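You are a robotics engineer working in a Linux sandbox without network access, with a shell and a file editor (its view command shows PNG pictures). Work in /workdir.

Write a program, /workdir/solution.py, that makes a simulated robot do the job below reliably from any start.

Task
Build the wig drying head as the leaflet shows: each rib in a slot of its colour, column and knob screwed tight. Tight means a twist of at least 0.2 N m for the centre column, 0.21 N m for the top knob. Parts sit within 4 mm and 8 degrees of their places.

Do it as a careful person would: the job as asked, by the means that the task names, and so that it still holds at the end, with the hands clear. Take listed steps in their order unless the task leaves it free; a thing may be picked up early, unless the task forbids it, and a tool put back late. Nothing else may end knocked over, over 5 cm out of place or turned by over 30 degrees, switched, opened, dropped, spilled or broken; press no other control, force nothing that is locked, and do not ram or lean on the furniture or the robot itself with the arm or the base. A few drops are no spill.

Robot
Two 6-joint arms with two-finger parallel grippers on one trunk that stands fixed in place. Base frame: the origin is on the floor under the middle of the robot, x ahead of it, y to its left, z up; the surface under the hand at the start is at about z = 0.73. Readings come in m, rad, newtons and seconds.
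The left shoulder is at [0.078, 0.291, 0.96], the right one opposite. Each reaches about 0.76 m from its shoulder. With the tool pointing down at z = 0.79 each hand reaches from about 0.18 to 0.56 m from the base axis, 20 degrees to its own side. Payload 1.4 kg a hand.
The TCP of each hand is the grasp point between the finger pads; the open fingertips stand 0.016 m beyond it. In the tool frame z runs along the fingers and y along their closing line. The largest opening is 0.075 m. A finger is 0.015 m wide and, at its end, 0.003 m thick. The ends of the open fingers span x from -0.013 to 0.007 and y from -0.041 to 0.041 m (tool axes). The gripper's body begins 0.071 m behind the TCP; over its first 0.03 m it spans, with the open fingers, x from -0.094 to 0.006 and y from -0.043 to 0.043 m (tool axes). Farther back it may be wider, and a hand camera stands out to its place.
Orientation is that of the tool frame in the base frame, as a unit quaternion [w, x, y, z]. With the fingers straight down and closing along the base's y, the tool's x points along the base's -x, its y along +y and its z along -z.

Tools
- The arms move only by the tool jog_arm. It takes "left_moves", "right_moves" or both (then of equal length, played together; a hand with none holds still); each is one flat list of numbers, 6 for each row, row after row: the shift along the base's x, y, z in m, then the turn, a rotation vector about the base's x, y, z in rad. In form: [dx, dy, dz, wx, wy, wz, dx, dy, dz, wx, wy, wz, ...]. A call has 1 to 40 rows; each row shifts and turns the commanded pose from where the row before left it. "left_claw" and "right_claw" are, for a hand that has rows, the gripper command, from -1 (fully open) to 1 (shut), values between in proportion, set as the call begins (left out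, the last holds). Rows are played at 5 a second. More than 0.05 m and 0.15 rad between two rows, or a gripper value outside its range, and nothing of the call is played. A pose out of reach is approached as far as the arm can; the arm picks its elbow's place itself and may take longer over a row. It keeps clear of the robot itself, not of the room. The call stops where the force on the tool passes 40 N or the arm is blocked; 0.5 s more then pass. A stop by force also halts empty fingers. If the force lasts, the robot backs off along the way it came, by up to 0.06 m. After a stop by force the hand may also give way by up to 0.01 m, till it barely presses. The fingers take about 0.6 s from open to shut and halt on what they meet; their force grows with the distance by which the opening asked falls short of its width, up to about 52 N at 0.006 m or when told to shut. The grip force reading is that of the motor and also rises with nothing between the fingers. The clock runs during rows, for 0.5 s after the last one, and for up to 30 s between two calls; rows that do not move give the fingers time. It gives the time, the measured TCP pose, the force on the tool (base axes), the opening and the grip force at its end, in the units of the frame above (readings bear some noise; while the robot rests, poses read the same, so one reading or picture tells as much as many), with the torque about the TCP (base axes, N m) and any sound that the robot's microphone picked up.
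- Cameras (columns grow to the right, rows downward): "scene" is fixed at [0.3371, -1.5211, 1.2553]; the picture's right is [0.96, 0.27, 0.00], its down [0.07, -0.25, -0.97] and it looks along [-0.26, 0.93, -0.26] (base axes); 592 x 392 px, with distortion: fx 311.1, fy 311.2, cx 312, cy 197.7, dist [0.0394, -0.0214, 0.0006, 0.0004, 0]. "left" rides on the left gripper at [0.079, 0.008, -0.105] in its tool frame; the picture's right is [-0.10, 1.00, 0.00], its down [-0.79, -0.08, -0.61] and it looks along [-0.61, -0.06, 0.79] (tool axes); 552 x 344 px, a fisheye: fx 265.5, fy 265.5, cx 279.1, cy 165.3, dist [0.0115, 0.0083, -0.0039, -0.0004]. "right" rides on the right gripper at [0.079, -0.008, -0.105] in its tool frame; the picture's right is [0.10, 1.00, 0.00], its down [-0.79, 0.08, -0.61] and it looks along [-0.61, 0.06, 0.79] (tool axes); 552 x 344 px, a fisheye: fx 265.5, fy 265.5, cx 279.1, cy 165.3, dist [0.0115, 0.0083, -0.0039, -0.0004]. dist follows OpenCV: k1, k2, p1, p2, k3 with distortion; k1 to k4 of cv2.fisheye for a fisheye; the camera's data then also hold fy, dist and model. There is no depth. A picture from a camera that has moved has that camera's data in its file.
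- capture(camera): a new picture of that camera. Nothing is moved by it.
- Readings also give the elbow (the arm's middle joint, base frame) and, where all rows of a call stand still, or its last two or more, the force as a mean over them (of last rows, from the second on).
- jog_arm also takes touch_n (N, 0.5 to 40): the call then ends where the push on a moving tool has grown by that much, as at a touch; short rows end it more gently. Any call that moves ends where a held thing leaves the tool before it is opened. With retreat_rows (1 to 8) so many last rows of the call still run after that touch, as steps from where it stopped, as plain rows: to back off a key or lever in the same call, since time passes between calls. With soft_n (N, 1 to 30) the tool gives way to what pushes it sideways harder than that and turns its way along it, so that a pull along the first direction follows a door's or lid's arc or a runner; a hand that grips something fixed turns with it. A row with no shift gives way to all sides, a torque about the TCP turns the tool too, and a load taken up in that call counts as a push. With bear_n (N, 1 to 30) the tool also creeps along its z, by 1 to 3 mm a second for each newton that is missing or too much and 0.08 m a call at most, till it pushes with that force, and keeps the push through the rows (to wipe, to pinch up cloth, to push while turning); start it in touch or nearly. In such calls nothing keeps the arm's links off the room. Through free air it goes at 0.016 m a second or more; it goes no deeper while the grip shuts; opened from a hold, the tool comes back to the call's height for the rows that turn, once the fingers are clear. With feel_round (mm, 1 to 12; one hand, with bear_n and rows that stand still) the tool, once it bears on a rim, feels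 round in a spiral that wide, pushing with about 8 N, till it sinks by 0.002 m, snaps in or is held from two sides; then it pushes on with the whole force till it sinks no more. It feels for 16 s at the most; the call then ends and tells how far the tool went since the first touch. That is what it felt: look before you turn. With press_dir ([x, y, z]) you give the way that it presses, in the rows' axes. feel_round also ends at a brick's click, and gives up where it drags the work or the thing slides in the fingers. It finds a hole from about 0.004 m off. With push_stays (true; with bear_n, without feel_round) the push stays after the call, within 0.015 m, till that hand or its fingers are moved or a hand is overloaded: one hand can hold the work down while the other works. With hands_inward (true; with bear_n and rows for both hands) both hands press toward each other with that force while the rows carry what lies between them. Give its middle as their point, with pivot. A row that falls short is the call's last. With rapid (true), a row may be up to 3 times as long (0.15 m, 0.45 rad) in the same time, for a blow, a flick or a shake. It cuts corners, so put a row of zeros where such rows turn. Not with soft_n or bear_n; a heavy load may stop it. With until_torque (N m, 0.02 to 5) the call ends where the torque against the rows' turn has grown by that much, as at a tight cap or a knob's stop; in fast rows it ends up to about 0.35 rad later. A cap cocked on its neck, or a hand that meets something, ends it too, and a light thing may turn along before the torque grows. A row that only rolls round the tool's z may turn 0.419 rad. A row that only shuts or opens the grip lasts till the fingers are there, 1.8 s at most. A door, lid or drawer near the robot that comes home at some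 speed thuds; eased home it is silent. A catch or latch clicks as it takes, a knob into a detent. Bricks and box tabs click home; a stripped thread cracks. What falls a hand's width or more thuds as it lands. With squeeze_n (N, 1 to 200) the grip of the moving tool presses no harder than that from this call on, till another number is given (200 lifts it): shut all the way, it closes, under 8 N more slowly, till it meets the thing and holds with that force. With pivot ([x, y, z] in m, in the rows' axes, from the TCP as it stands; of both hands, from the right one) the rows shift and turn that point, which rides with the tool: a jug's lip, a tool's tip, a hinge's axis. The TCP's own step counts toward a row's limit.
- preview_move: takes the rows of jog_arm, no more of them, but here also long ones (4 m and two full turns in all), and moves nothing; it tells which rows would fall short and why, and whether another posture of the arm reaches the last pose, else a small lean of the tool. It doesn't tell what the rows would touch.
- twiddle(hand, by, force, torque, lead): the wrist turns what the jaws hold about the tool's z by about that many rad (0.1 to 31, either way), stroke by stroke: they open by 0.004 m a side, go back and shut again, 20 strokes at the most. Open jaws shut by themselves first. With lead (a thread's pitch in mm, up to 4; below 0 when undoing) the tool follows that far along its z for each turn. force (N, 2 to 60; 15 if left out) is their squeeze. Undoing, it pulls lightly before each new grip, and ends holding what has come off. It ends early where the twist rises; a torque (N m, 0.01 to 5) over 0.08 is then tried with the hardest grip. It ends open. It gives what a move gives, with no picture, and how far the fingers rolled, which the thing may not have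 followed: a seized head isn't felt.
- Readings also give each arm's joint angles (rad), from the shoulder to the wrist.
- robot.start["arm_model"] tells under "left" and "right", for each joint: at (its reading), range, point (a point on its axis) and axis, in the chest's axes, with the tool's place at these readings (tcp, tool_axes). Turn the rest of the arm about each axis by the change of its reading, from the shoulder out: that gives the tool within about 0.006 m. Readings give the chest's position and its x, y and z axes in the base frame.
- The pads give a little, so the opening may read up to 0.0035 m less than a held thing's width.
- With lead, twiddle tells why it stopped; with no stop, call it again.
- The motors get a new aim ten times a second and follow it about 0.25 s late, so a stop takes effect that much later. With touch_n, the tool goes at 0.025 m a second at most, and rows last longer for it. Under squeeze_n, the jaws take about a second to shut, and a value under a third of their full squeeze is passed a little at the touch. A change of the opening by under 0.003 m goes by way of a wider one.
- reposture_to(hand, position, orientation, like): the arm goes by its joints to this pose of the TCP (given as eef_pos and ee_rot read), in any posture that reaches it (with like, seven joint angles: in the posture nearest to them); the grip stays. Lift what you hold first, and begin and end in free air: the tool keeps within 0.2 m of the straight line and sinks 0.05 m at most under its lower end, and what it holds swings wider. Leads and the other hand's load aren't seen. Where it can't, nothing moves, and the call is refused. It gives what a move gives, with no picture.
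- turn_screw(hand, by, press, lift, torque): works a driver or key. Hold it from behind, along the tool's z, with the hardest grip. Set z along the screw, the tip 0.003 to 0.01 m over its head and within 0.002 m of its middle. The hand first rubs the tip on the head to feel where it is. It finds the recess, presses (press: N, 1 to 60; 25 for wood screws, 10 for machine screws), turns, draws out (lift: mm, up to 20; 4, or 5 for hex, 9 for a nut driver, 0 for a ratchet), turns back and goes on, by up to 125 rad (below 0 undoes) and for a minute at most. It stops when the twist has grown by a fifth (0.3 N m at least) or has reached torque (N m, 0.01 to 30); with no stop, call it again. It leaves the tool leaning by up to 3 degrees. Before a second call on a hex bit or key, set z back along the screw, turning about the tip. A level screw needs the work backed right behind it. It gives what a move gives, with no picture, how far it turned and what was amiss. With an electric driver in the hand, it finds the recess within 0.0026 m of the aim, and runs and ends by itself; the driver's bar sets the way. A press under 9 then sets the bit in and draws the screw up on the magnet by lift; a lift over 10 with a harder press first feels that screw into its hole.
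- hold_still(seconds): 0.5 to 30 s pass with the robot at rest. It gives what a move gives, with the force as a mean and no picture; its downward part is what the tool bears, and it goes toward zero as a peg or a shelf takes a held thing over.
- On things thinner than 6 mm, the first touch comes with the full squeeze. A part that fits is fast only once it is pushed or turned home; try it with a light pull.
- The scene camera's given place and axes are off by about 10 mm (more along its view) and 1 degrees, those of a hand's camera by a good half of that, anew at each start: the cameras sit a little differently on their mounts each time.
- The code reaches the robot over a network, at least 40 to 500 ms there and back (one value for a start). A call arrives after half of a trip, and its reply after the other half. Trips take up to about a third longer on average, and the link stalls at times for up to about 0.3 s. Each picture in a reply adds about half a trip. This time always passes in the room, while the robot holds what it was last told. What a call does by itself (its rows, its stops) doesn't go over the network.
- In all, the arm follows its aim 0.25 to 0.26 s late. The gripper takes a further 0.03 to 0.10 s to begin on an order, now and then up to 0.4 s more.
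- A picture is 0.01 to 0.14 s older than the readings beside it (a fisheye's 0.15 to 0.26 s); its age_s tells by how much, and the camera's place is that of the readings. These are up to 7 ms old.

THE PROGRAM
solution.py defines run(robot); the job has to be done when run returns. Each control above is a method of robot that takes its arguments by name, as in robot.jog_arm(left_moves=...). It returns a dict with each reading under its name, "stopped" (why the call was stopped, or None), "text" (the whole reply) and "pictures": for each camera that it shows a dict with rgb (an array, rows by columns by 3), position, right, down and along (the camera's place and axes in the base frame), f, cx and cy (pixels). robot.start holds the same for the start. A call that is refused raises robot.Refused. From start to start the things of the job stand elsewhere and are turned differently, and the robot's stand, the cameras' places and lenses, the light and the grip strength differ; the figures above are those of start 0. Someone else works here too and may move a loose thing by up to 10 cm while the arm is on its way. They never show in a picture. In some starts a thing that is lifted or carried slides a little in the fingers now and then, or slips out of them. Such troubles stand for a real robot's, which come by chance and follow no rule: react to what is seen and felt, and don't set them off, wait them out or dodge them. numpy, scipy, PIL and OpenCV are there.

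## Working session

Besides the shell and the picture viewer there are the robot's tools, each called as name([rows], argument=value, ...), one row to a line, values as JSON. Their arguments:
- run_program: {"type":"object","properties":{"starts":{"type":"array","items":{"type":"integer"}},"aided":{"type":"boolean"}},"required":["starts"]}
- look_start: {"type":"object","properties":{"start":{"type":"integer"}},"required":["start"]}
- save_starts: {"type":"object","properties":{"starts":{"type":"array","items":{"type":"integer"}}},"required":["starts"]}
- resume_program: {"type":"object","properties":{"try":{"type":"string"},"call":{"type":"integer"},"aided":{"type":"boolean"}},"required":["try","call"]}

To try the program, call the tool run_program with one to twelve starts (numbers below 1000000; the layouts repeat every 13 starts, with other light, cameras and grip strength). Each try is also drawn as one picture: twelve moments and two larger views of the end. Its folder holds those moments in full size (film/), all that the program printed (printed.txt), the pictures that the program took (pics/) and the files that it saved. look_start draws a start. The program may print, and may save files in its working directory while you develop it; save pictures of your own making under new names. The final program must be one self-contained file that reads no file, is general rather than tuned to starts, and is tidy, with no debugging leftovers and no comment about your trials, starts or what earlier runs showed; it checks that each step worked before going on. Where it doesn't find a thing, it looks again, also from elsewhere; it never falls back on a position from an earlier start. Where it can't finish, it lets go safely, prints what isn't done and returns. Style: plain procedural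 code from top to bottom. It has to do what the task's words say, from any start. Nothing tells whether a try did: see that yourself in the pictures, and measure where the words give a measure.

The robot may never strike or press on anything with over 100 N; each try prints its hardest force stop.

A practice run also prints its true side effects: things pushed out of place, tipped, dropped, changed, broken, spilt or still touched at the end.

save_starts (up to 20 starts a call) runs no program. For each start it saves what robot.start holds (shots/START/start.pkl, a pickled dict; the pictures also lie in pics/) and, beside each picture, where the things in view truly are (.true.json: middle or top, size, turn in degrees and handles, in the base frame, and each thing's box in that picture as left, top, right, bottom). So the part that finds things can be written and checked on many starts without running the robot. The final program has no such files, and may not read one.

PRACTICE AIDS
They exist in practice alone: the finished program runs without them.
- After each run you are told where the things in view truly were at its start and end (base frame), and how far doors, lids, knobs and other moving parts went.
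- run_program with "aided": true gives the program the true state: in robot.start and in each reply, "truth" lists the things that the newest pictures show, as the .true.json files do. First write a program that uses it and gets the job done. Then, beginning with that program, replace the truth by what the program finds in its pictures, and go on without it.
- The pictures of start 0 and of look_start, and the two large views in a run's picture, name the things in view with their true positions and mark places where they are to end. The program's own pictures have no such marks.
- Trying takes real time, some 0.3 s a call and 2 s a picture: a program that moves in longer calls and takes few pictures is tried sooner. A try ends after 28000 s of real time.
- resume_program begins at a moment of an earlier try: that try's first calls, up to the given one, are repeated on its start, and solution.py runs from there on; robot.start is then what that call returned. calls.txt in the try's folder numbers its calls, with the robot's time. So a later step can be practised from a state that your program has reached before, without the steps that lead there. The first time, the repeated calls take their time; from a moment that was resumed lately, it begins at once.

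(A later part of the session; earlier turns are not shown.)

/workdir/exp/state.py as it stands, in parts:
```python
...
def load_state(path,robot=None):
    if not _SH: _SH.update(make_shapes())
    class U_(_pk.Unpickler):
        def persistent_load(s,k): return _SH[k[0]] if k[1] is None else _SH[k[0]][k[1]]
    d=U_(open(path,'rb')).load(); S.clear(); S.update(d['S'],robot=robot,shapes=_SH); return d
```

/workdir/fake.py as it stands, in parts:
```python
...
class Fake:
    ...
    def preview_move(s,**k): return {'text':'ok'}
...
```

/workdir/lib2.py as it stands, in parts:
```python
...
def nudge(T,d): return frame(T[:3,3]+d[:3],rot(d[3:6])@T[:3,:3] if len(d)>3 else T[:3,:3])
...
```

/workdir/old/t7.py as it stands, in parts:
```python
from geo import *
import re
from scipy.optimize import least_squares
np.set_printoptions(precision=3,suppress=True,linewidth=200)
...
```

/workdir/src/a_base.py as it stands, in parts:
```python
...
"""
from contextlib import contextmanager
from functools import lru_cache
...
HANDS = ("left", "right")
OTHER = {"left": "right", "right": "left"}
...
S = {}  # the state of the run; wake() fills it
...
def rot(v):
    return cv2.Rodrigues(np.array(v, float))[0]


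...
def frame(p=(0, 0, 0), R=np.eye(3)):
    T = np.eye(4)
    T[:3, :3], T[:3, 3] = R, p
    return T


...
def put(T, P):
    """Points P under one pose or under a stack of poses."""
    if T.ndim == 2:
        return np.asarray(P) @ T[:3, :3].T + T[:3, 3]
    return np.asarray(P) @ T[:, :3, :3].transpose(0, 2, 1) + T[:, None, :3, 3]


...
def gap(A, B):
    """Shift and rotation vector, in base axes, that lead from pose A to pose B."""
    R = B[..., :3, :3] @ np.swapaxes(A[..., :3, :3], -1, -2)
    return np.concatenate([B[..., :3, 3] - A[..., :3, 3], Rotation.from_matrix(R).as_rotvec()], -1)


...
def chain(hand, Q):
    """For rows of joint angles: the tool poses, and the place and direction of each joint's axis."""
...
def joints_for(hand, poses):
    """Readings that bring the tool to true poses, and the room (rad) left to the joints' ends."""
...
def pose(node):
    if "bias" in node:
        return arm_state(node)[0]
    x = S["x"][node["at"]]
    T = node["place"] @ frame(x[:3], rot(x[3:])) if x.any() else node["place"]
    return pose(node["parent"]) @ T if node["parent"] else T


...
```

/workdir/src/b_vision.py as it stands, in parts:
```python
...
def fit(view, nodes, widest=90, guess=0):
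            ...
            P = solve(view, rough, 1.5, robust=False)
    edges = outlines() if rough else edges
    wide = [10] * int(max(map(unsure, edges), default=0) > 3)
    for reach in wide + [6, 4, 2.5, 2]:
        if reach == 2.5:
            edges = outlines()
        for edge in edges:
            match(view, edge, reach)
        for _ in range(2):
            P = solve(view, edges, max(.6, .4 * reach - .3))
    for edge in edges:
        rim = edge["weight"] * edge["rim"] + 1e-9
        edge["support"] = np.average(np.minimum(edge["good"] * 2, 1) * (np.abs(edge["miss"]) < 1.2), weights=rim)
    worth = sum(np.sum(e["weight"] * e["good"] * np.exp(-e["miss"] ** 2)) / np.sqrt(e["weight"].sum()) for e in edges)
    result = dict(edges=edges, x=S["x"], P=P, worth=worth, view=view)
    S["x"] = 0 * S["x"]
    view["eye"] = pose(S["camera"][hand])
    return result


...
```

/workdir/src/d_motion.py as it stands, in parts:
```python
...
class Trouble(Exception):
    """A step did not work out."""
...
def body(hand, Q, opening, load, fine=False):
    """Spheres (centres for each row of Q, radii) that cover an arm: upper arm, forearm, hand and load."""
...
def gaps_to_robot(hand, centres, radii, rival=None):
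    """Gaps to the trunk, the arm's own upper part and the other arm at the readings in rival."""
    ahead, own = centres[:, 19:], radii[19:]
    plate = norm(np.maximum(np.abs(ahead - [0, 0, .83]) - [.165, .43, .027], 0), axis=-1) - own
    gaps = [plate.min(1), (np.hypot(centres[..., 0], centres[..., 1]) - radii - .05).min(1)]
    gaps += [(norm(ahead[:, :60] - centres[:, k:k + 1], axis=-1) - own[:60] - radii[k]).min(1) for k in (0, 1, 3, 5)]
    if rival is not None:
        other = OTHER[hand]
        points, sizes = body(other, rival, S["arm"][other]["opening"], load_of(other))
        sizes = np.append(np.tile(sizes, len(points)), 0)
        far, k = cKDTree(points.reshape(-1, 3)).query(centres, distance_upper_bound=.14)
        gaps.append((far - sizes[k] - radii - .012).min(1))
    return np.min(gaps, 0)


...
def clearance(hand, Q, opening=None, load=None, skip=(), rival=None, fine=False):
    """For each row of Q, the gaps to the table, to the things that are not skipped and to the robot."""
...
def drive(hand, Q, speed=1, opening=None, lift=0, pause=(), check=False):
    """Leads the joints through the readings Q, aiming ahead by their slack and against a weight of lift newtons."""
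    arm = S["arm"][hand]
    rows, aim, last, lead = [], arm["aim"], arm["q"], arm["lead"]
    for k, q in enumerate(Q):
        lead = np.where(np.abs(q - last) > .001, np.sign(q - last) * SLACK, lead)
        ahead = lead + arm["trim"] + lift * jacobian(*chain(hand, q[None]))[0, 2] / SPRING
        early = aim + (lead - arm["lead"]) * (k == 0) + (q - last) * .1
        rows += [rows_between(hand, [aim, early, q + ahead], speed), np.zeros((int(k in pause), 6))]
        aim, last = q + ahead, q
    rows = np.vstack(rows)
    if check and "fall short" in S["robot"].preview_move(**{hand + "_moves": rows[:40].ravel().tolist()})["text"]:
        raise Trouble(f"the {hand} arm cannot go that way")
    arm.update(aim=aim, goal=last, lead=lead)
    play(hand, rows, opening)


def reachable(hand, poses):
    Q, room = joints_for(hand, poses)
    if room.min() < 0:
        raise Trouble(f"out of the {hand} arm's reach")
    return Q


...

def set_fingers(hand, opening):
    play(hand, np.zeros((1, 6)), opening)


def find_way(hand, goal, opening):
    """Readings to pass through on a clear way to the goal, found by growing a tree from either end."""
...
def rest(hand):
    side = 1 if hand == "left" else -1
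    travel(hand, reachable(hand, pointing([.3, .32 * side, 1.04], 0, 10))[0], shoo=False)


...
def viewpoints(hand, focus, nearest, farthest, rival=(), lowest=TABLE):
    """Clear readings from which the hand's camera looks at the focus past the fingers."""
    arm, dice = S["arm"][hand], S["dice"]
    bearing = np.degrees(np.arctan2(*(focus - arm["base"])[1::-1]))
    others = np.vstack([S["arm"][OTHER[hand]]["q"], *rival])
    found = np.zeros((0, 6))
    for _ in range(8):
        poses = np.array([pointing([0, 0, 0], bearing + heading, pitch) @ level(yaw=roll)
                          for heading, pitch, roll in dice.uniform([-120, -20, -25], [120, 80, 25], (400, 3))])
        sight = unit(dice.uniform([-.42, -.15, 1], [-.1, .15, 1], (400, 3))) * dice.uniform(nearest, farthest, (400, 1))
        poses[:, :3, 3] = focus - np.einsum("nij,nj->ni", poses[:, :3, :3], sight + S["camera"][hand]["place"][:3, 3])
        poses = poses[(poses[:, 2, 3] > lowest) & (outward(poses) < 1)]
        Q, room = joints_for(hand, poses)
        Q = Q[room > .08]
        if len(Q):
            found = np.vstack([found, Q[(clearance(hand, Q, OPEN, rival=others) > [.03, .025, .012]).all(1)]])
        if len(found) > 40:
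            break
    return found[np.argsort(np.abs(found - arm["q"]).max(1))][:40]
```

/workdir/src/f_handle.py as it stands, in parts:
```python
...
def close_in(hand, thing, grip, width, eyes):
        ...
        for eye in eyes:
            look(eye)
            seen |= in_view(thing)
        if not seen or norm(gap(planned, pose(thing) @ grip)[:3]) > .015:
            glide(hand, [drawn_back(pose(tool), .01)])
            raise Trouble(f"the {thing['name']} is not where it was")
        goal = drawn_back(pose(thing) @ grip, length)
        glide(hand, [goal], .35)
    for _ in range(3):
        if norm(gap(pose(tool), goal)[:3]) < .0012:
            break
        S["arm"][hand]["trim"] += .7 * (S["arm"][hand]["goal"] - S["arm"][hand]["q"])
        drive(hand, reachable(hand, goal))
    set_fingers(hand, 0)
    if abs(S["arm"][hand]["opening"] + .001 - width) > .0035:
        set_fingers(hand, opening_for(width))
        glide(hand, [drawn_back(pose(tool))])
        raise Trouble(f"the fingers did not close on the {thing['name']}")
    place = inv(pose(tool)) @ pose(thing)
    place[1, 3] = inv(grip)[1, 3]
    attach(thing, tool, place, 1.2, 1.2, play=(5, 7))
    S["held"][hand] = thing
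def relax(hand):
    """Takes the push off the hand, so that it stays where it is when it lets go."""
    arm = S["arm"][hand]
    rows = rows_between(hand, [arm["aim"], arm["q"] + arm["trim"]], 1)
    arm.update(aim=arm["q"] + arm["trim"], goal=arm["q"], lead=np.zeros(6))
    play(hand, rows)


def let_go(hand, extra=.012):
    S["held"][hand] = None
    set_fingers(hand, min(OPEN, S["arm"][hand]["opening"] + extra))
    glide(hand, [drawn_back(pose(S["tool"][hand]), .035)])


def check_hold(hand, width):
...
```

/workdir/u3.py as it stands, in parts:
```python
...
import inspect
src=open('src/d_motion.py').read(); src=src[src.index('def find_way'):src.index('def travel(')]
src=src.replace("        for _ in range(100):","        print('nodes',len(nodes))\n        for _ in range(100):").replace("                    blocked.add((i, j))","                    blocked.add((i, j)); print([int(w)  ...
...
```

```bash
cd /workdir && cat exp/tail.py exp/cfg.py exp/state.py build.py dev.py ov.py fake.py u7.py; ls; ls runs
```

```text
import os, time, traceback
exec(open('/workdir/exp/state.py').read())
_src=open('/workdir/dev.py').read()
exec(_src[_src.index("NAMES="):_src.index("def truth_of")]+_src[_src.index("def draw("):_src.index("def tile(")])
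np.set_printoptions(precision=1, suppress=True, linewidth=200)
D=dict(n=0,truth=[],clock=0,step=0,pic=None,t0=time.process_time())
_log=open('log.txt','w')
def log(*a): print('%4d %4.0f'%(D['n'],D['clock']),*a,file=_log,flush=True)
_print=print
def say(*a): log(*a); _print(D['n'],*a)
class Wrap:
    def __init__(s,r): s.r=r; s.start=r.start; s.Refused=r.Refused
    def __getattr__(s,name):
        def f(**k):
            D['n']+=1; r=getattr(s.r,name)(**k); D['clock']=r.get('clock',D['clock'])
            if name=='capture': D['pic']=r['pictures'][k['camera']]; D['truth']=r.get('truth',[])
            elif name=='preview_move':
                if 'fall short' in r['text']: log('PREVIEW',r['text'][:600]); save_state('pv_%03d.pkl'%D['n'],k=k)
            else:
                h=k.get('hand') or ('left' if 'left_moves' in k else 'right')
                log('   ',name,h[0],len(k.get(h+'_moves',[]))//6,np.array(r[h+'_eef_pos'])*1e3,'F',np.array(r[h+'_ft_force']),'op %.1f'%(r[h+'_opening']*1e3),r['stopped'] or '',
                    [l for l in r['text'].split('\n') if not l.startswith(('left_','right_','clock','chest','truth'))][:4] if name!='jog_arm' or 'sound' in r['text'] else '')
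            return r
        return f
def true_of(t):
    c=[u for u in D['truth'] if NAMES.get(u['name'])==t['name']]
    if not c: return None
    P=t['shape'][0]['corners'] if t['name']!='foot' and t['name']!='column' else np.vstack([p['corners'] for p in t['shape']])
    m=put(pose(t),(P.min(0)+P.max(0))/2); u=min(c,key=lambda u:norm(m-u['centre']))
    return (m-u['centre'])*1e3,u
_look=look
def look(hand):
    path='look_%03d.pkl'%(D['n']+1); save_state(path,hand=hand)
    before={id(t):pose(t) for t in S['things']}
    v=_look(hand); _pk.dump((D['pic'],D['truth']),open(path.replace('look','pic'),'wb'))
    cv2.imwrite('o_%03d.jpg'%D['n'],draw(D['pic']['rgb'],v,v['edges'] if len(S['things'])==len(before) and all(id(t) in before for t in S['things']) else None,2,'%d %s'%(D['n'],hand)))
    out=[]
    for e in v['edges']:
        t=e['node']; s='%s %d'%(t['name'][:4],e['support']*100)
        if t['name'] in BULGE and t['parent'].get('name')=='holder': s='%s%d'%(t['name'][:2],e['support']*10)
        elif 'shape' in t and true_of(t) and norm(true_of(t)[0])<300: s+=' e'+str(true_of(t)[0].round()).replace('.','')
        out.append(s)
    log('look',hand[0],'; '.join(out),*(['| missing']+[t['name'] for t in S['missing']] if S['missing'] else []))
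    return v
def traced(name,ck=False):
    f=globals()[name]
    def g(*a,**k):
        log('>',name,*[x['name'] if isinstance(x,dict) else x for x in a if isinstance(x,(str,dict,int))])
        if ck: save_state('ck_%03d.pkl'%D['n'],fn=name,args=a,step=D['step'],n=D['n'])
        return f(*a,**k)
    globals()[name]=g
for _n in ('install','mount','thread_in','screw_in','hand_over','bring_foot','inspect_post'):
    if _n in globals(): traced(_n,True)
for _n in ('pick','close_in','line_up','watch','let_go','rest','look_at','set_down'):
    if _n in globals(): traced(_n)
_st=standing
def standing(*a):
    r=_st(*a); log('standing',r[0],'lean %.1f'%r[1]); return r
CFG={}; exec(open('/workdir/exp/cfg.py').read(),globals(),CFG)
def run(robot):
    R=Wrap(robot); first=0
    try:
        if CFG.get('LOAD'):
            d=load_state(CFG['LOAD'],R); D['n']=d['n']; first=D['step']=d['step']
            if 'resume' in CFG: CFG['resume'](d); first+=1
            elif d['fn']=='mount': mount(*d['args']); first+=1
        else:
            wake(R); survey()
        for k in range(first,CFG.get('UNTIL',len(STEPS))):
            D['step']=k; do(STEPS[k]); say('done',k,STEPS[k],'clock %.0f cpu %.0f'%(D['clock'],time.process_time()-D['t0']))
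    except Exception:
        log(traceback.format_exc()); say(traceback.format_exc()[-250:])
    save_state('end.pkl',n=D['n'],step=D['step'],fn='end')
UNTIL=6
import pickle as _pk
def save_state(path,**more):
    ids={id(p):(n,i) for n,sh in S['shapes'].items() for i,p in enumerate(sh)}
    ids.update({id(sh):(n,None) for n,sh in S['shapes'].items()})
    class P_(_pk.Pickler):
        def persistent_id(s,o): return ids.get(id(o))
    with open(path,'wb') as f: P_(f).dump(dict(S={k:v for k,v in S.items() if k not in('robot','shapes','reply')},**more))
_SH={}
def load_state(path,robot=None):
    if not _SH: _SH.update(make_shapes())
    class U_(_pk.Unpickler):
        def persistent_load(s,k): return _SH[k[0]] if k[1] is None else _SH[k[0]][k[1]]
    d=U_(open(path,'rb')).load(); S.clear(); S.update(d['S'],robot=robot,shapes=_SH); return d
import glob,sys
parts=sorted(glob.glob('/workdir/src/[a-y]_*.py'))
s=''.join(open(f).read() for f in parts)
for tail in sys.argv[1:]: s+='\n'+open(tail).read()
open('/workdir/solution.py','w').write(s)
compile(s,'solution.py','exec'); print(len(s.split('\n')),'lines')
"""offline helpers: exec the sources into this namespace"""
import glob, pickle, json, time, sys, os
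os.environ.setdefault('OMP_NUM_THREADS','1'); os.environ.setdefault('OPENBLAS_NUM_THREADS','1')
for _f in sorted(glob.glob('/workdir/src/[a-y]_*.py')):
    exec(compile(open(_f).read(), _f, 'exec'))
np.set_printoptions(precision=2, suppress=True, linewidth=170)
NAMES={'iron foot':'foot','drip dish':'dish','neck sleeve':'sleeve','slotted hub':'hub','centre column':'column','crown ring':'crown','top knob':'knob','narrow rib':'yellow','medium rib':'purple','wide rib':'pink','rib holder':'holder'}
def truth_pose(t):
    n=NAMES[t['name']]; T=level(*t['centre'][:2],t['foot_top_z'][0],t['yaw']+(90 if n=='holder' else 0))
    if n in BULGE: T=T@level(-BULGE[n]/2*MM)
    return n,T
def truth_of(start):
    best=[]
    for f in glob.glob(f'/workdir/shots/{start}/pics/*.true.json'):
        for t in json.load(open(f))['things']:
            if not any(b['name']==t['name'] and b['centre']==t['centre'] for b in best): best.append(t)
    return [truth_pose(t) for t in best]
class Stub:
    class Refused(Exception): pass
    def __init__(s,start): s.start=start
def draw(rgb,view,edges=None,scale=2,text='',flip=True):
    im=cv2.resize(np.ascontiguousarray(rgb[:,:,::-1]),None,fx=scale,fy=scale,interpolation=cv2.INTER_CUBIC)
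    im=(255*(im/255.)**.75).astype(np.uint8)
    if edges is None:
        solids=obstacles_to_sight()
        edges=[outline(view,t,t['shape'],solids) for t in S['things']]+[outline(view,S['tool'][view['hand']],gripper_shape(S['arm'][view['hand']]['opening'])[0],solids[:1])]
    labels=[]
    for e in edges:
        if not len(e['P']): continue
        uv=project(view,put(pose(e['node']),e['P']))
        ok=(np.abs(e['miss'])<1)&(e['good']>.3) if 'miss' in e else np.ones(len(uv),bool)
        for p,o in zip((uv+.5)*scale-.5,ok):
            cv2.circle(im,(int(p[0]*16),int(p[1]*16)),12,(0,255,0) if o else (0,0,255),-1,cv2.LINE_AA,4)
        s=e['node'].get('support')
        if s is not None: labels.append((uv.mean(0)*scale,'%s %.2f'%(e['node'].get('name','')[:4],s)))
    if flip: im=np.ascontiguousarray(im[::-1,::-1])
    for p,l in labels:
        if flip: p=np.array(im.shape[1::-1])-p
        cv2.putText(im,l,(int(p[0])-20,int(p[1])),0,.4,(255,255,0),1,cv2.LINE_AA)
    cv2.putText(im,text,(5,16),0,.55,(0,255,255),1,cv2.LINE_AA)
    return im
def tile(ims,cols,path='/workdir/v/a.png'):
    h=max(i.shape[0] for i in ims); w=max(i.shape[1] for i in ims)
    c=np.zeros(((len(ims)+cols-1)//cols*h,cols*w,3),np.uint8)
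    for k,i in enumerate(ims): c[(k//cols)*h:(k//cols)*h+i.shape[0],(k%cols)*w:(k%cols)*w+i.shape[1]]=i
    cv2.imwrite(path,c)
def take(reply):
    for h in HANDS:
        if h+'_joint angles' in reply:
            q=np.array(reply[h+'_joint angles'])[JOINTS]
            if np.abs(q-S['arm'][h]['q']).max()>.003: doubt(S['tool'][h],1.5,.25,add=True)
            S['arm'][h].update(q=q,opening=reply[h+'_opening'])
def add_truth(items,shift=3,turn=2):
    for n,T in items:
        t=new_node(S['table'],inv(pose(S['table']))@T,[shift,shift,0],[0,0,turn],name=n,shape=S['shapes'][n]); S['things'].append(t)
exec(open('/workdir/exp/state.py').read())
class Replay:
    def __init__(s,pic): s.pic=pic
    def capture(s,camera): return {'pictures':{camera:s.pic}}
def rundir(r): return glob.glob('/workdir/runs/%03d_*'%int(str(r).split('_')[0])+(str(r).split('_')[1] if '_' in str(r) else ''))[0]
def looks_of(r): return sorted(int(f[-7:-4]) if f[-8]=='_' else int(f[-8:-4]) for f in glob.glob(rundir(r)+'/pic_*.pkl'))
def load_look(r,n):
    pic,tr=pickle.load(open(rundir(r)+'/pic_%03d.pkl'%n,'rb')); d=load_state(rundir(r)+'/look_%03d.pkl'%n,Replay(pic)); return d['hand'],pic,tr
import sys,cv2,numpy as np,glob
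run=glob.glob('/workdir/runs/%03d_*'%int(sys.argv[1].split('_')[0])+(sys.argv[1].split('_')[1] if '_' in sys.argv[1] else ''))[0]
ims=[cv2.imread('%s/o_%03d.jpg'%(run,int(k))) for k in sys.argv[2:]]
sc=1 if len(ims)<=2 else .85 if len(ims)<=4 else .6
ims=[cv2.resize(i,None,fx=sc,fy=sc,interpolation=cv2.INTER_AREA) for i in ims]
cols=1 if len(ims)<=2 else 2 if len(ims)<=4 else 3
h,w=ims[0].shape[:2]; c=np.zeros(((len(ims)+cols-1)//cols*h,cols*w,3),np.uint8)
for k,i in enumerate(ims): c[k//cols*h:k//cols*h+h,k%cols*w:k%cols*w+w]=i
cv2.imwrite('/workdir/v/a.png',c)
"""planner test: kinematic fake robot, perfect knowledge"""
exec(open("/workdir/dev.py").read())
import traceback
class Fake:
    class Refused(Exception): pass
    def __init__(s,start): s.start=start; s.clock=0; s.calls=0; s.looks=0; s.open={h:.075 for h in HANDS}; s.width=None
    def preview_move(s,**k): return {'text':'ok'}
    def jog_arm(s,**k):
        s.calls+=1; r={'stopped':None,'text':''}
        for h in HANDS:
            a=S['arm'][h]; q=a['q']
            if h+'_moves' in k:
                rows=np.reshape(k[h+'_moves'],(-1,6)); s.clock+=len(rows)*.2+.8
                assert norm(rows[:,:3],axis=1).max()<=.05 and norm(rows[:,3:],axis=1).max()<=.15
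                q=a['goal']
            if h+'_claw' in k:
                s.open[h]=(1-k[h+'_claw'])/2*OPEN or s.width-.001
            T=chain(h,q[None])[0][0]; x,y,z,w=Rotation.from_matrix(T[:3,:3]).as_quat()
            r.update({h+'_joint angles':np.insert(q,2,0),h+'_eef_pos':T[:3,3],h+'_ee_rot':[w,x,y,z],h+'_opening':s.open[h]})
        return r
def look(hand):
    S['robot'].looks+=1
    for t in S['things']: t['support']=1
    S['P']=S['P']*.3
    return blind_view(hand)
def read_post(v):
    f=the('foot'); f['shape']=[f['shape'][0],S['shapes']['post'][0],f['shape'][2]]
_fw=find_way
def find_way(*a):
    t=time.time(); w=_fw(*a)
    if time.time()-t>1.5 or len(w)>3: print('      way %.1f s'%(time.time()-t),len(w))
    return w
_ci=close_in
def close_in(hand,thing,grip,width,eyes):
    S['robot'].width=width; T=pose(thing)@grip; q=joints_for(hand,T)
    print('   take',hand[0],thing['name'],'at',(grip[:3,3]*1e3).round(),'pitch %.0f head %.0f'%(np.degrees(np.arccos(-T[2,2])),np.degrees(np.arctan2(T[1,2]-T[1,0],T[0,2]-T[0,0]))),T[:3,3],'room',q[1],flush=True)
    _ci(hand,thing,grip,width,eyes)
_ti=thread_in
def thread_in(hand,thing,base,seat):
    T=over_seat(thing,base,seat,0); q=joints_for(hand,T); o=pose(S['camera'][OTHER[hand]])[:3,3]-pose(thing)[:3,3]
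    print('   put ',hand[0],'slot %.0f'%yaw_of(pose(base)@seat),'pitch %.0f head %.0f'%(np.degrees(np.arccos(-T[2,2])),np.degrees(np.arctan2(T[1,2]-T[1,0],T[0,2]-T[0,0]))),'room',q[1],'gaps',clearance(hand,q[0],load=np.zeros((0,3)),fine=True)[0]*1e3,'eye',o*1e3,flush=True)
    _ti(hand,thing,base,seat)
def setup(k):
    s=pickle.load(open(f'shots/{k}/start.pkl','rb')); R=Fake(s); wake(R); tr=truth_of(k)
    add_=[(n,T) for n,T in tr if n not in BULGE and n!='holder']
    if not any(n=='knob' for n,_ in add_): add_.append(('knob',level(.18,.42,TABLE)))
    if not any(n=='sleeve' for n,_ in add_): add_.append(('sleeve',level(.22,.30,TABLE)))
    for n,T in add_:
        t=new_thing(n,S['table'],inv(pose(S['table']))@T,[1,1,0],[0,0,1]); t['proof']=[0,0]; S['things'].append(t)
    for side in (1,-1):
        ribs=[(n,T) for n,T in tr if n in BULGE and T[1,3]*side>.1*side]
        assert len(ribs)==4,(k,side,len(ribs))
        H=level(*np.mean([T[:2,3] for _,T in ribs],0),TABLE,yaw_of(ribs[0][1]))
        h=new_thing('holder',S['table'],inv(pose(S['table']))@H,[1,1,0],[0,0,1]); h.update(proof=[0,0],read=True); S['things'].append(h)
        S['things']+=[new_thing(n,h,inv(H)@T,.4,1) for n,T in ribs]
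    return R
def prebuilt(yaw=None):
    f=the('foot'); read_post(None)
    bearing = np.degrees(np.arctan2(*(WORKPLACE - S["arm"]["left"]["base"][:2])[::-1])); y=yaw_of(pose(f)); y+=(bearing - y) % 45 - 22.5
    f['place']=level(*WORKPLACE,0,y if yaw is None else yaw)
    for n in ('dish','sleeve','hub','column'): attach(the(n),f,free_seats(n)[0],1,1)
    for h in HANDS: S['arm'][h].update(dict.fromkeys(('q','aim','goal'),reachable(h, pointing([.3, .32 * (1 if h=='left' else -1), 1.04], 0, 10))[0]))
if __name__=='__main__':
  for k in map(int,sys.argv[1:]):
    R=setup(k); t0=time.time(); PRE=os.environ.get('PRE')
    if PRE: prebuilt()
    try:
        for st in STEPS[6 if PRE else 0:]:
            t1=time.time(); c=R.clock; do(st); print(k,st,'cpu %.1f sim %.0f'%(time.time()-t1,R.clock-c),flush=True)
    except Trouble as e: print('TROUBLE',k,st,e); print(''.join(traceback.format_tb(e.__traceback__)[-4:]))
    print('total',k,'cpu %.0f sim %.0f calls %d looks %d'%(time.time()-t0,R.clock,R.calls,R.looks))
"""replay a run's looks in sequence with the current code (readings taken from the saved states)"""
exec(open('dev.py').read())
r=sys.argv[1]; N=int(sys.argv[2]); k=int(rundir(r).split('start')[1]); TR=truth_of(k%13)
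seq=[]
for n in looks_of(r)[:N]:
    hand,pic,tr=load_look(r,n); seq.append((n,hand,pic,{h:(S['arm'][h]['q'],S['arm'][h]['opening']) for h in HANDS}))
load_look(r,looks_of(r)[0])
for t in S['nodes']:
    if 'shape' in t: t['shape']=S['shapes'][t['name']]
ims=[]
for n,hand,pic,q in seq:
    for h in HANDS:
        if np.abs(q[h][0]-S['arm'][h]['q']).max()>.002: doubt(S['tool'][h],1.5,.25,add=True)
        S['arm'][h].update(q=q[h][0],opening=q[h][1])
    S['robot']=Replay(pic); t0=time.time(); v=look(hand); out=[]
    for t in S['things']:
        if t['parent'] is S['table']:
            d=min([norm(pose(t)[:2,3]-U[:2,3]) for m,U in TR if m==t['name']] or [0]) if t['name']!='holder' else norm(pose(t)[:2,3]-np.mean([U[:2,3] for m,U in TR if m in BULGE and (U[1,3]>.1)==(pose(t)[1,3]>.1)],0))
            out.append('%s%s %s d%d'%(t['name'][:4],'*'*len(t['proof'])+'R'*bool(t.get('read')),'%d'%(t['support']*100) if t['support'] else '-',d*1e3))
    print(n,hand[0],'%.1fs'%(time.time()-t0),'; '.join(out)); ims.append(draw(pic['rgb'],v,None,1.15,str(n)))
tile(ims[:9],3)
build.py
crop.py
dev.py
exp
fake.py
geo.py
lib2.py
mont.py
old
ov.py
pics
runs
shots
solution.py
src
start0
t5.py
t8.py
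u1.py
u2.py
u3.py
u4.py
u5.py
u6.py
u7.py
u8.py
u9.py
v
vis2.py
002_start0
003_start0
004_start0
005_start0
006_start0
007_start0
008_start0
009_start1
009_start2
009_start3
010_start0
011_start1
012_start1
013_start0
014_start0
014_start9
```

```bash
cd /workdir && cat > exp/cfg.py <<'E'
UNTIL=6
LOAD='/workdir/runs/014_start9/ck_060.pkl'
E
python3 build.py exp/tail.py; tail -32 runs/014_start9/log.txt | cut -c1-250; ls runs/014_start9 | tr '\n' ' '
```

```text
1763 lines
  60   94 > bring_foot
  60   94 > close_in left foot
  61   94 Traceback (most recent call last):
  File "solution.py", line 1757, in run
    D['step']=k; do(STEPS[k]); say('done',k,STEPS[k],'clock %.0f cpu %.0f'%(D['clock'],time.process_time()-D['t0']))
                 ~~^^^^^^^^^^
  File "solution.py", line 1679, in do
    bring_foot()
    ~~~~~~~~~~^^
  File "solution.py", line 1737, in g
    return f(*a,**k)
  File "solution.py", line 1650, in bring_foot
    close_in(hand, foot, grip, width, [hand])
    ~~~~~~~~^^^^^^^^^^^^^^^^^^^^^^^^^^^^^^^^^
  File "solution.py", line 1737, in g
    return f(*a,**k)
  File "solution.py", line 1422, in close_in
    travel(hand, standoff, opening_for(width), shoo=not rides_on(thing, S["tool"][OTHER[hand]]))
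    ~~~~~~^^^^^^^^^^^^^^^^^^^^^^^^^^^^^^^^^^^^^^^^^^^^^^^^^^^^^^^^^^^^^^^^^^^^^^^^^^^^^^^^^^^^^^
  File "solution.py", line 1156, in travel
    drive(hand, way, opening=opening, pause=range(len(way)), check=True)
    ~~~~~^^^^^^^^^^^^^^^^^^^^^^^^^^^^^^^^^^^^^^^^^^^^^^^^^^^^^^^^^^^^^^^
  File "solution.py", line 1058, in drive
    raise Trouble(f"the {hand} arm cannot go that way")
<run_path>.Trouble: the left arm cannot go that way

  61   94 nge(len(way)), check=True)
    ~~~~~^^^^^^^^^^^^^^^^^^^^^^^^^^^^^^^^^^^^^^^^^^^^^^^^^^^^^^^^^^^^^^^
  File "solution.py", line 1058, in drive
    raise Trouble(f"the {hand} arm cannot go that way")
<run_path>.Trouble: the left arm cannot go that way

calls.txt ck_018.pkl ck_024.pkl ck_036.pkl ck_044.pkl ck_060.pkl end.pkl film film.png log.txt look_003.pkl look_006.pkl look_009.pkl look_012.pkl look_015.pkl look_018.pkl look_021.pkl look_024.pkl look_027.pkl look_029.pkl look_043.pkl look_044.pkl look_048.pkl look_049.pkl look_052.pkl look_053.pkl look_060.pkl o_003.jpg o_006.jpg o_009.jpg o_012.jpg o_015.jpg o_018.jpg o_021.jpg o_024.jpg o_027.jpg o_029.jpg o_043.jpg o_044.jpg o_048.jpg o_049.jpg o_052.jpg o_053.jpg o_060.jpg pic_003.pkl pic_006.pkl pic_009.pkl pic_012.pkl pic_015.pkl pic_018.pkl pic_021.pkl pic_024.pkl pic_027.pkl pic_029.pkl pic_043.pkl pic_044.pkl pic_048.pkl pic_049.pkl pic_052.pkl pic_053.pkl pic_060.pkl pics printed.txt solution.py 
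```

View /workdir/start0/pics/000_scene.png

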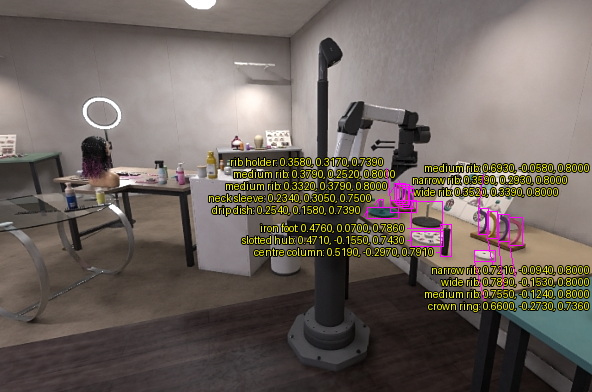

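resume_program(try="014_start9", call=60, aided=true)

```text
start 9: the program ran to its end; ended at 94 s after 1 calls; force stops 0; side effects: none; picture: runs/015_start9/film.png
truly, at the start (base frame, m): iron foot middle [0.47, 0.065, 0.786], turned -55.0 degrees; drip dish middle [0.254, 0.158, 0.739], turned -55.0 degrees; neck sleeve middle [0.252, 0.342, 0.75], turned -27.0 degrees; slotted hub middle [0.481, -0.171, 0.743], turned -55.0 degrees; narrow rib middle [0.35, 0.315, 0.8], turned 3.0 degrees; medium rib middle [0.351, 0.406, 0.8], turned 3.0 degrees; wide rib middle [0.358, 0.361, 0.8], turned 3.0 degrees; medium rib middle [0.357, 0.271, 0.8], turned 3.0 degrees; narrow rib middle [0.664, -0.11, 0.8], turned 58.0 degrees; medium rib middle [0.629, -0.082, 0.8], turned 58.0 degrees; wide rib middle [0.746, -0.149, 0.8], turned 58.0 degrees; medium rib middle [0.705, -0.129, 0.8], turned 58.0 degrees; crown ring middle [0.726, -0.301, 0.736], turned -61.0 degrees; centre column middle [0.523, -0.32, 0.791], turned -47.0 degrees; top knob middle [0.193, 0.327, 0.739], turned -45.0 degrees; rib holder middle [0.357, 0.338, 0.739], turned -87.0 degrees
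truly, at the end (base frame, m): iron foot middle [0.47, 0.065, 0.786], turned -55.0 degrees; drip dish middle [0.471, 0.065, 0.755], turned -143.0 degrees; neck sleeve middle [0.252, 0.342, 0.75], turned -27.0 degrees; slotted hub middle [0.481, -0.171, 0.743], turned -55.0 degrees; narrow rib middle [0.35, 0.315, 0.8], turned 3.0 degrees; medium rib middle [0.351, 0.406, 0.8], turned 3.0 degrees; wide rib middle [0.358, 0.361, 0.8], turned 3.0 degrees; medium rib middle [0.357, 0.271, 0.8], turned 3.0 degrees; narrow rib middle [0.664, -0.11, 0.8], turned 58.0 degrees; medium rib middle [0.629, -0.082, 0.8], turned 58.0 degrees; wide rib middle [0.746, -0.149, 0.8], turned 58.0 degrees; medium rib middle [0.705, -0.129, 0.8], turned 58.0 degrees; crown ring middle [0.726, -0.301, 0.736], turned -61.0 degrees; centre column middle [0.523, -0.32, 0.791], turned -47.0 degrees; top knob middle [0.193, 0.327, 0.739], turned -45.0 degrees; rib holder middle [0.688, -0.115, 0.739], turned -32.0 degrees
61 nge(len(way)), check=True)
    ~~~~~^^^^^^^^^^^^^^^^^^^^^^^^^^^^^^^^^^^^^^^^^^^^^^^^^^^^^^^^^^^^^^^
  File "solution.py", line 1058, in drive
    raise Trouble(f"the {hand} arm cannot go that way")
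<run_path>.Trouble: the left arm cannot go that way
```

```bash
cd /workdir && head -12 runs/015_start9/log.txt | cut -c1-700; cat > w1.py <<'E'
exec(open('dev.py').read())
d=load_state(sys.argv[1]); k=d['k']; h='left' if 'left_moves' in k else 'right'
rows=np.reshape(k[h+'_moves'],(-1,6)); a=S['arm'][h]
T=chain(h,a['aim'][None])[0][0]; q=a['aim']
print('other',S['arm'][OTHER[h]]['q'],pose(S['tool'][OTHER[h]])[:3,3])
for i,r in enumerate(rows):
    T=frame(T[:3,3]+r[:3],rot(r[3:])@T[:3,:3])
    Q,room=joints_for(h,T@S['tool'][h]['place'])
    Q=Q+a['bias']
    print(i+1,T[:3,3]*1e3,Q[0],'room %.2f'%room[0],clearance(h,Q,rival=S['arm'][OTHER[h]]['q'])[0]*1e3,clearance(h,Q)[0,2]*1e3)
print(a['low'],a['high'])
E
python3 w1.py runs/015_start9/pv_061.pkl
```

```text
  60    0 > bring_foot
  60    0 > close_in left foot
  61    0 PREVIEW left hand would fall short: row 1, 2 (row 1: the arm would meet the other arm; short by 0.005 m and 0.017 rad; another posture of the arm reaches the last pose)
  61    0 Traceback (most recent call last):
  File "solution.py", line 1759, in run
    D['step']=k; do(STEPS[k]); say('done',k,STEPS[k],'clock %.0f cpu %.0f'%(D['clock'],time.process_time()-D['t0']))
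                 ~~^^^^^^^^^^
  File "solution.py", line 1679, in do
    bring_foot()
    ~~~~~~~~~~^^
  File "solution.py", line 1739, in g
    return f(*a,**k)
other [ 0.13  0.63  2.   -0.3   0.34 -0.4 ] [ 0.46 -0.1   0.86]
1 [458.36  48.02 804.17] [ 0.78  0.95  1.25  0.94  1.94 -1.39] room 0.60 [55.54 12.56  6.65] 165.39526592812592
2 [453.53  45.79 801.6 ] [ 0.78  0.96  1.23  0.94  1.93 -1.28] room 0.59 [52.3  18.4   7.19] 164.24866777572748
3 [453.53  45.79 801.6 ] [ 0.78  0.96  1.23  0.94  1.93 -1.28] room 0.59 [52.3  18.4   7.19] 164.24866777572748
4 [460.38  38.26 808.32] [ 0.77  0.94  1.22  0.91  1.88 -1.21] room 0.62 [58.16 15.12  9.36] 166.9815299706646
5 [468.08  30.56 817.37] [ 0.75  0.92  1.2   0.88  1.83 -1.14] room 0.65 [66.69 15.24 13.3 ] 169.8282117239559
6 [476.13  22.49 827.79] [ 0.73  0.9   1.19  0.85  1.78 -1.07] room 0.68 [76.98 21.9  15.14] 172.65978314992958
7 [484.5   14.15 839.78] [ 0.72  0.88  1.17  0.82  1.73 -1.  ] room 0.69 [89.04 32.18 22.35] 175.4757807784295
8 [493.13   5.65 853.51] [ 0.7   0.85  1.15  0.79  1.68 -0.93] room 0.67 [101.99  45.8   19.76] 178.15024099384374
9 [501.91  -2.88 869.16] [ 0.68  0.83  1.14  0.76  1.63 -0.85] room 0.65 [117.21  60.    29.24] 180.6963886070641
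10 [510.74 -11.29 886.92] [ 0.66  0.81  1.12  0.72  1.57 -0.77] room 0.63 [134.94  60.    42.39] 183.23941024318313
11 [519.44 -19.4  906.99] [ 0.64  0.78  1.1   0.69  1.52 -0.7 ] room 0.62 [155.36  60.    43.75] 185.77974565135236
12 [527.81 -27.02 929.54] [ 0.62  0.76  1.08  0.65  1.46 -0.62] room 0.60 [178.67  60.    61.47] 188.31775930461404
13 [527.81 -27.02 929.54] [ 0.62  0.76  1.08  0.65  1.46 -0.62] room 0.60 [178.67  60.    61.47] 188.31775930461404
14 [536.67  -9.34 934.24] [ 0.59  0.75  1.08  0.66  1.49 -0.51] room 0.60 [183.87  60.    82.24] 192.28646401488254
15 [544.73   8.56 938.85] [ 0.56  0.74  1.08  0.67  1.52 -0.41] room 0.59 [189.    60.   105.47] 196.1052333485087
16 [552.31  26.3  943.62] [ 0.53  0.73  1.07  0.67  1.56 -0.31] room 0.59 [189.9   60.   125.22] 199.19705610721738
17 [559.48  43.92 948.55] [ 0.49  0.72  1.07  0.68  1.59 -0.21] room 0.59 [189.9   60.   202.24] 202.23921951611828
18 [566.3   61.45 953.63] [ 0.46  0.71  1.07  0.69  1.62 -0.11] room 0.59 [189.9   60.   205.17] 205.17323818876838
19 [572.82  78.96 958.89] [ 0.43  0.7   1.07  0.7   1.65 -0.01] room 0.58 [189.9   60.   207.39] 207.39012451388749
20 [579.08  96.49 964.32] [0.4  0.69 1.06 0.7  1.68 0.09] room 0.58 [189.9   60.   209.57] 209.57336363783284
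21 [585.09 114.13 969.94] [0.37 0.68 1.06 0.71 1.72 0.19] room 0.58 [189.9   60.   211.08] 211.0785003774139
22 [585.09 114.13 969.94] [0.37 0.68 1.06 0.71 1.72 0.19] room 0.58 [189.9   60.   211.08] 211.0785003774139
23 [569.37 103.61 949.87] [0.38 0.72 1.04 0.79 1.71 0.33] room 0.56 [189.9   60.   210.67] 210.6708842913912
24 [552.73  93.28 930.17] [0.4  0.75 1.02 0.86 1.7  0.46] room 0.54 [181.65  60.   209.5 ] 209.4956382810222
25 [535.58  83.93 912.17] [0.42 0.79 1.   0.94 1.7  0.59] room 0.52 [163.17  60.   208.26] 208.25744121519102
26 [518.19  75.59 895.79] [0.44 0.83 0.98 1.01 1.69 0.72] room 0.50 [146.96  60.   206.96] 206.9597943526802
27 [500.76  68.3  880.92] [0.45 0.87 0.96 1.09 1.68 0.85] room 0.44 [132.87  33.73 117.63] 205.6066822383831
28 [483.47  62.06 867.42] [0.47 0.91 0.94 1.17 1.68 0.98] room 0.37 [120.68  15.39 102.65] 204.20256549850018
29 [466.45  56.91 855.17] [0.49 0.95 0.92 1.24 1.67 1.11] room 0.29 [110.04  16.05  89.78] 202.7523269272565
30 [466.45  56.91 855.17] [0.49 0.95 0.92 1.24 1.67 1.11] room 0.29 [110.04  16.05  89.78] 202.7523269272565
[-2.58 -1.54  0.03 -1.54  0.03 -2.06] [3.02 2.06 3.05 1.54 3.11 2.06]
```

```bash
cd /workdir && cat >> w1.py <<'E'
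print('bias',S['arm']['left']['bias'],S['arm']['right']['bias'])
for hh in HANDS:
    S['arm'][hh]['bias']=np.zeros(6); S['tool'][hh]['place']=np.eye(4)
T=chain(h,a['aim'][None])[0][0]
for i,r in enumerate(np.vstack([np.zeros(6),rows[:7]])):
    T=frame(T[:3,3]+r[:3],rot(r[3:])@T[:3,:3])
    Q,room=joints_for(h,T)
    o=OTHER[h]
    c,rad=body(h,Q,a['opening'],np.zeros((0,3))); p,sz=body(o,S['arm'][o]['q'],S['arm'][o]['opening'],np.zeros((0,3)))
    dd=norm(c[0][:,None]-p[0][None],axis=-1)-rad[:,None]-sz[None]
    i1,i2=np.unravel_index(np.argmin(dd),dd.shape)
    print(i,dd.min()*1e3,i1,put(inv(T),c[0][i1])*1e3,i2,put(inv(chain(o,S['arm'][o]['q'][None])[0][0]),p[0][i2])*1e3)
E
python3 w1.py runs/015_start9/pv_061.pkl | tail -9
```

```text
bias [ 0.    0.01 -0.02 -0.   -0.02 -0.04] [-0.01  0.   -0.    0.02  0.01  0.03]
0 6.777351997287238 30 [-94.  48. -72.] 74 [ 9.5 37.5 16.5]
1 16.36353844588084 30 [-94.  48. -72.] 74 [ 9.5 37.5 16.5]
2 18.41491823686305 30 [-94.  48. -72.] 74 [ 9.5 37.5 16.5]
3 18.41491823686305 30 [-94.  48. -72.] 74 [ 9.5 37.5 16.5]
4 24.334889641352202 30 [-94.  48. -72.] 66 [-3.42 37.5  11.75]
5 22.21394765802056 27 [-94.  -0. -94.] 53 [-13.1  37.5   5.1]
6 26.117738225749466 27 [-94.  -0. -94.] 49 [-21.7  37.5  -6.3]
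7 28.623510636917604 24 [-94. -48. -72.] 55 [-16.9  44.4  -6.3]
```

```bash
cd /workdir && tail -8 runs/014_start9/calls.txt | cut -c1-400; grep -v "^  File\|^    " runs/014_start9/log.txt | sed -n 20,100p | cut -c1-220
```

```text
54 84.8 s jog_arm
55 87.6 s jog_arm
56 90.3 s jog_arm
57 91.1 s jog_arm
58 92.4 s jog_arm
59 93.6 s jog_arm
60 93.7 s capture
61 96.6 s preview_move
  23   36     jog_arm r 8 [474.5 -25.7 874.8] F [4.8 1.2 0.3] op 75.1  
  24   36 look r fing 97; foot 98 e[ 3 -6  0]; dish 54 e[ 3 -1  0]; hold 91; slee 60 e[ 7 -1  0]; pu8; pi7; pu6; knob 94 e[6 0 0]
  24   36 done 0 post clock 36 cpu 19
  24   36 > install dish
  24   36 > pick left dish
  24   36 > close_in left dish
  26   43     jog_arm l 10 [261.9 150.9 796.9] F [-1.   0.7  1.7] op 49.1  
  27   43 look l fing 74; dish 99 e[ 2 -1  0]; hold 95 e[ 5 -3  0]; pu6; ye7; pi8
  28   45     jog_arm l 2 [253.9 153.9 775.8] F [1.4 0.8 2.4] op 49.1  
  29   45 look l fing 52; foot 100 e[ 2 -6  0]; dish 99 e[ 3 -2  0]; hold 93 e[ 6 -3  0]; pu9; ye7; pi5
  30   47     jog_arm l 2 [250.3 159.2 756.9] F [-0.1 -0.5  0.9] op 49.1  
  31   47     jog_arm l 1 [253.3 155.4 759. ] F [-0.1 -0.2 -2. ] op 49.1  
  32   48     jog_arm l 1 [251.2 158.2 755.9] F [-0.3  1.1  2. ] op 49.1  
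  33   49     jog_arm l 1 [253.  155.1 758.7] F [-0.3  0.8 -2.2] op 49.1  
  34   50     jog_arm l 1 [253.1 155.  759.1] F [-0.6  0.7 -0.3] op 32.2  
  35   51     jog_arm l 1 [252.9 154.3 759. ] F [-1.3  2.2  0.3] op 32.2  
  36   52     jog_arm l 3 [255.8 152.1 781.5] F [ 0.7  0.2 -2.2] op 32.2  
  36   52 > mount left dish
  36   52 > rest right
  38   56     jog_arm r 13 [ 302.8 -316.7 1037.9] F [2.4 0.9 2.5] op 75.1  
  40   61     jog_arm l 15 [463.4  65.8 883.7] F [ 1.4 -0.2  1.4] op 32.2  
  40   61 > watch right dish foot
  42   66     jog_arm r 12 [464.  -94.6 859.8] F [ 0.3 -1.1  1.4] op 75.1  
  43   66 look r fing 88; foot 90 e[ 2 -6  0]; dish 61 e[ 3 -8  0]; hold 37; slee 55 e[ 7 -1  0]; pu9; ye3; pi3; hold 85 e[ -0 -11   0]; ye8; pu9; pu8
  44   66 look l fing 57; dish 97 e[ 3 -4  1]; hold 95; slee 49 e[ 6 -1  0]; pu7; ye8; pi8; pu7; knob 100 e[ 5 -0  0]; hub 93 e[-1 -6  0]; colu 73 e[-2 -7  0]; hold 79 e[-1 -9  0]; ye7; pu8; pu7
  44   66 > thread_in left dish foot
  44   66 > line_up left dish
  45   71     jog_arm l 6 [461.3  66.7 858.8] F [-0.6 -0.8  1.2] op 32.2  
  46   73     jog_arm l 6 [461.8  66.8 859.2] F [0.1 0.2 0.8] op 32.2  
  47   75     jog_arm l 6 [462.2  67.1 859.1] F [ 0.5 -0.2  1.1] op 32.2  
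  48   75 look r fing 87; foot 61 e[ 2 -6  0]; dish 64 e[ 2 -4  2]; hold 42; pu8; pi5; hold 80 e[-1 -9  0]; ye8; pu9; pu9
  49   75 look l fing 55; foot 35 e[ 2 -6  0]; dish 99 e[ 2 -5  2]; hold 99; pu7; ye5; knob 100 e[ 5 -0  0]; hub 94 e[-1 -6  0]; colu 64 e[-2 -7  0]; crow 89 e[ -3 -10   1]; hold 80 e[-1 -9  0]; ye8; pu8; pu7; pi6
  50   79     jog_arm l 6 [463.1  68.8 860.4] F [-2.   0.9  1.3] op 32.2  
  51   81     jog_arm l 6 [463.5  68.6 859.8] F [-2.3  2.1  1.2] op 32.2  
  52   81 look r fing 89; foot 78 e[ 2 -6  0]; dish 66 e[ 2 -4  3]; hold 44; slee 32 e[ 6 -1  0]; pu8; ye3; pi4; hold 76 e[-1 -9  0]; ye8; pu9; pu9
  53   81 look l fing 54; foot 47 e[ 2 -6  0]; dish 99 e[ 3 -5  2]; hold 98; pu7; ye6; knob 100 e[ 5 -0  0]; hub 93 e[-1 -7  0]; colu 74 e[-2 -7  0]; crow 87 e[ -2 -11   1]; hold 91 e[-1 -9  0]; ye8; pu8; pu6; pi7
  54   85     jog_arm l 2 [464.2  67.5 850.5] F [ 0.9 -0.6  1.6] op 32.2  
  55   88     jog_arm l 11 [466.7  65.8 840.6] F [ 3.4 -5.  -1.8] op 32.2  
  55   88 standing [-2.  -0.4 68.4] lean 0.7
  56   90     jog_arm l 10 [467.1  64.4 773.8] F [-2.7  1.9  4.8] op 32.2  
  57   91     jog_arm l 1 [467.   64.3 774.7] F [-2.2  2.4 -0.6] op 32.2  
  57   91 > let_go left
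  58   92     jog_arm l 1 [467.1  64.1 774.7] F [-1.4  2.4 -0.1] op 44.1  
  59   94     jog_arm l 3 [459.7  53.4 809.6] F [ 0.   1.4 -2.2] op 44.1  
  60   94 look r fing 91; foot 57 e[ 2 -6  0]; dish 84 e[ 1 -6  0]; hold 49; slee 71 e[ 6 -1  0]; pu4; hold 88 e[-1 -9  0]; ye8; pu9; pu8
  60   94 standing [0.  0.1 0.4] lean 0.2
  60   94 done 1 dish clock 94 cpu 35
  60   94 > bring_foot
  60   94 > close_in left foot
  61   94 Traceback (most recent call last):
<run_path>.Trouble: the left arm cannot go that way

  61   94 nge(len(way)), check=True)
<run_path>.Trouble: the left arm cannot go that way
```

```bash
cd /workdir && python3 - <<'E'
import re
def sub(path,a,b,n=1):
    s=open(path).read(); assert s.count(a)>=1,(path,a); open(path,'w').write(s.replace(a,b) if n==0 else s.replace(a,b,n))
sub('src/d_motion.py',"(far - sizes[k] - radii - .012)","(far - sizes[k] - radii - .02)")
sub('src/d_motion.py',"> [.03, .025, .012]).all(1)","> [.03, .025, .025]).all(1)")
sub('src/d_motion.py','''    arm = S["arm"][hand]
    try:
        way = find_way(hand, goal, arm["opening"] if opening is None else opening)
    except Trouble:
        if not shoo:
            raise
        rest(OTHER[hand])
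        way = find_way(hand, goal, arm["opening"] if opening is None else opening)
    arm["trim"] = arm["trim"] * .6
    drive(hand, way, opening=opening, pause=range(len(way)), check=True)
''','''    arm = S["arm"][hand]
    arm["trim"] = arm["trim"] * .6
    for attempt in range(3):
        try:
            way = find_way(hand, goal, arm["opening"] if opening is None else opening)
            return drive(hand, way, opening=opening, pause=range(len(way)), check=True)
        except Trouble:
            if attempt == 1 + shoo:
                raise
        if shoo and attempt == 0:
            rest(OTHER[hand])
''')
sub('src/d_motion.py','''    if check and "fall short" in S["robot"].preview_move(**{hand + "_moves": rows[:40].ravel().tolist()})["text"]:
        raise Trouble(f"the {hand} arm cannot go that way")
''','''    if check:
        text = S["robot"].preview_move(**{hand + "_moves": rows[:40].ravel().tolist()})["text"]
        if any(float(short) > .008 for short in re.findall(r"short by ([0-9.]+) m", text)):
            raise Trouble(f"the {hand} arm cannot go that way")
''')
sub('src/a_base.py',"from contextlib","import re\nfrom contextlib")
sub('src/f_handle.py','''    for _ in range(3):
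        if norm(gap(pose(tool), goal)[:3]) < .0012:
            break
        S["arm"][hand]["trim"] += .7 * (S["arm"][hand]["goal"] - S["arm"][hand]["q"])
        drive(hand, reachable(hand, goal))
''','''    for _ in range(2):
        if norm(gap(pose(tool), goal)[:3]) > .0018:
            nudge(hand, goal)
''')
sub('src/d_motion.py','''def set_fingers(''','''def nudge(hand, goal):
    """Makes up for what the last move left to do; a joint that went too far is helped by its slack."""
    arm = S["arm"][hand]
    left = arm["goal"] - arm["q"]
    arm["trim"] = np.clip(arm["trim"] + np.where(left * arm["lead"] > 0, .8, .1) * left, -.03, .03)
    drive(hand, reachable(hand, goal))


def set_fingers(''')
sub('exp/tail.py',"""[l for l in r['text'].split('\\n') if not l.startswith(('left_','right_','clock','chest','truth'))][:4] if name!='jog_arm' or 'sound' in r['text'] else '')""","""' | '.join(l for l in r['text'].split('\\n') if l and not l.startswith(('left_','right_','clock','chest','truth')))[:400])""")
E
python3 build.py exp/tail.py
```

```text
1773 lines
```

resume_program(try="014_start9", call=60, aided=true)

```text
start 9: the program ran to its end; ended at 97 s after 4 calls; force stops 0; side effects: none; picture: runs/016_start9/film.png
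truly, at the start (base frame, m): iron foot middle [0.47, 0.065, 0.786], turned -55.0 degrees; drip dish middle [0.254, 0.158, 0.739], turned -55.0 degrees; neck sleeve middle [0.252, 0.342, 0.75], turned -27.0 degrees; slotted hub middle [0.481, -0.171, 0.743], turned -55.0 degrees; narrow rib middle [0.35, 0.315, 0.8], turned 3.0 degrees; medium rib middle [0.351, 0.406, 0.8], turned 3.0 degrees; wide rib middle [0.358, 0.361, 0.8], turned 3.0 degrees; medium rib middle [0.357, 0.271, 0.8], turned 3.0 degrees; narrow rib middle [0.664, -0.11, 0.8], turned 58.0 degrees; medium rib middle [0.629, -0.082, 0.8], turned 58.0 degrees; wide rib middle [0.746, -0.149, 0.8], turned 58.0 degrees; medium rib middle [0.705, -0.129, 0.8], turned 58.0 degrees; crown ring middle [0.726, -0.301, 0.736], turned -61.0 degrees; centre column middle [0.523, -0.32, 0.791], turned -47.0 degrees; top knob middle [0.193, 0.327, 0.739], turned -45.0 degrees; rib holder middle [0.357, 0.338, 0.739], turned -87.0 degrees
truly, at the end (base frame, m): iron foot middle [0.47, 0.065, 0.786], turned -55.0 degrees; drip dish middle [0.471, 0.065, 0.755], turned -143.0 degrees; neck sleeve middle [0.252, 0.342, 0.75], turned -27.0 degrees; slotted hub middle [0.481, -0.171, 0.743], turned -55.0 degrees; narrow rib middle [0.35, 0.315, 0.8], turned 3.0 degrees; medium rib middle [0.351, 0.406, 0.8], turned 3.0 degrees; wide rib middle [0.358, 0.361, 0.8], turned 3.0 degrees; medium rib middle [0.357, 0.271, 0.8], turned 3.0 degrees; narrow rib middle [0.664, -0.11, 0.8], turned 58.0 degrees; medium rib middle [0.629, -0.082, 0.8], turned 58.0 degrees; wide rib middle [0.746, -0.149, 0.8], turned 58.0 degrees; medium rib middle [0.705, -0.129, 0.8], turned 58.0 degrees; crown ring middle [0.726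, -0.301, 0.736], turned -61.0 degrees; centre column middle [0.523, -0.32, 0.791], turned -47.0 degrees; top knob middle [0.193, 0.327, 0.739], turned -45.0 degrees; rib holder middle [0.688, -0.115, 0.739], turned -32.0 degrees
64 ne 1163, in travel
    return drive(hand, way, opening=opening, pause=range(len(way)), check=True)
  File "solution.py", line 1061, in drive
    raise Trouble(f"the {hand} arm cannot go that way")
<run_path>.Trouble: the right arm cannot go that way
```

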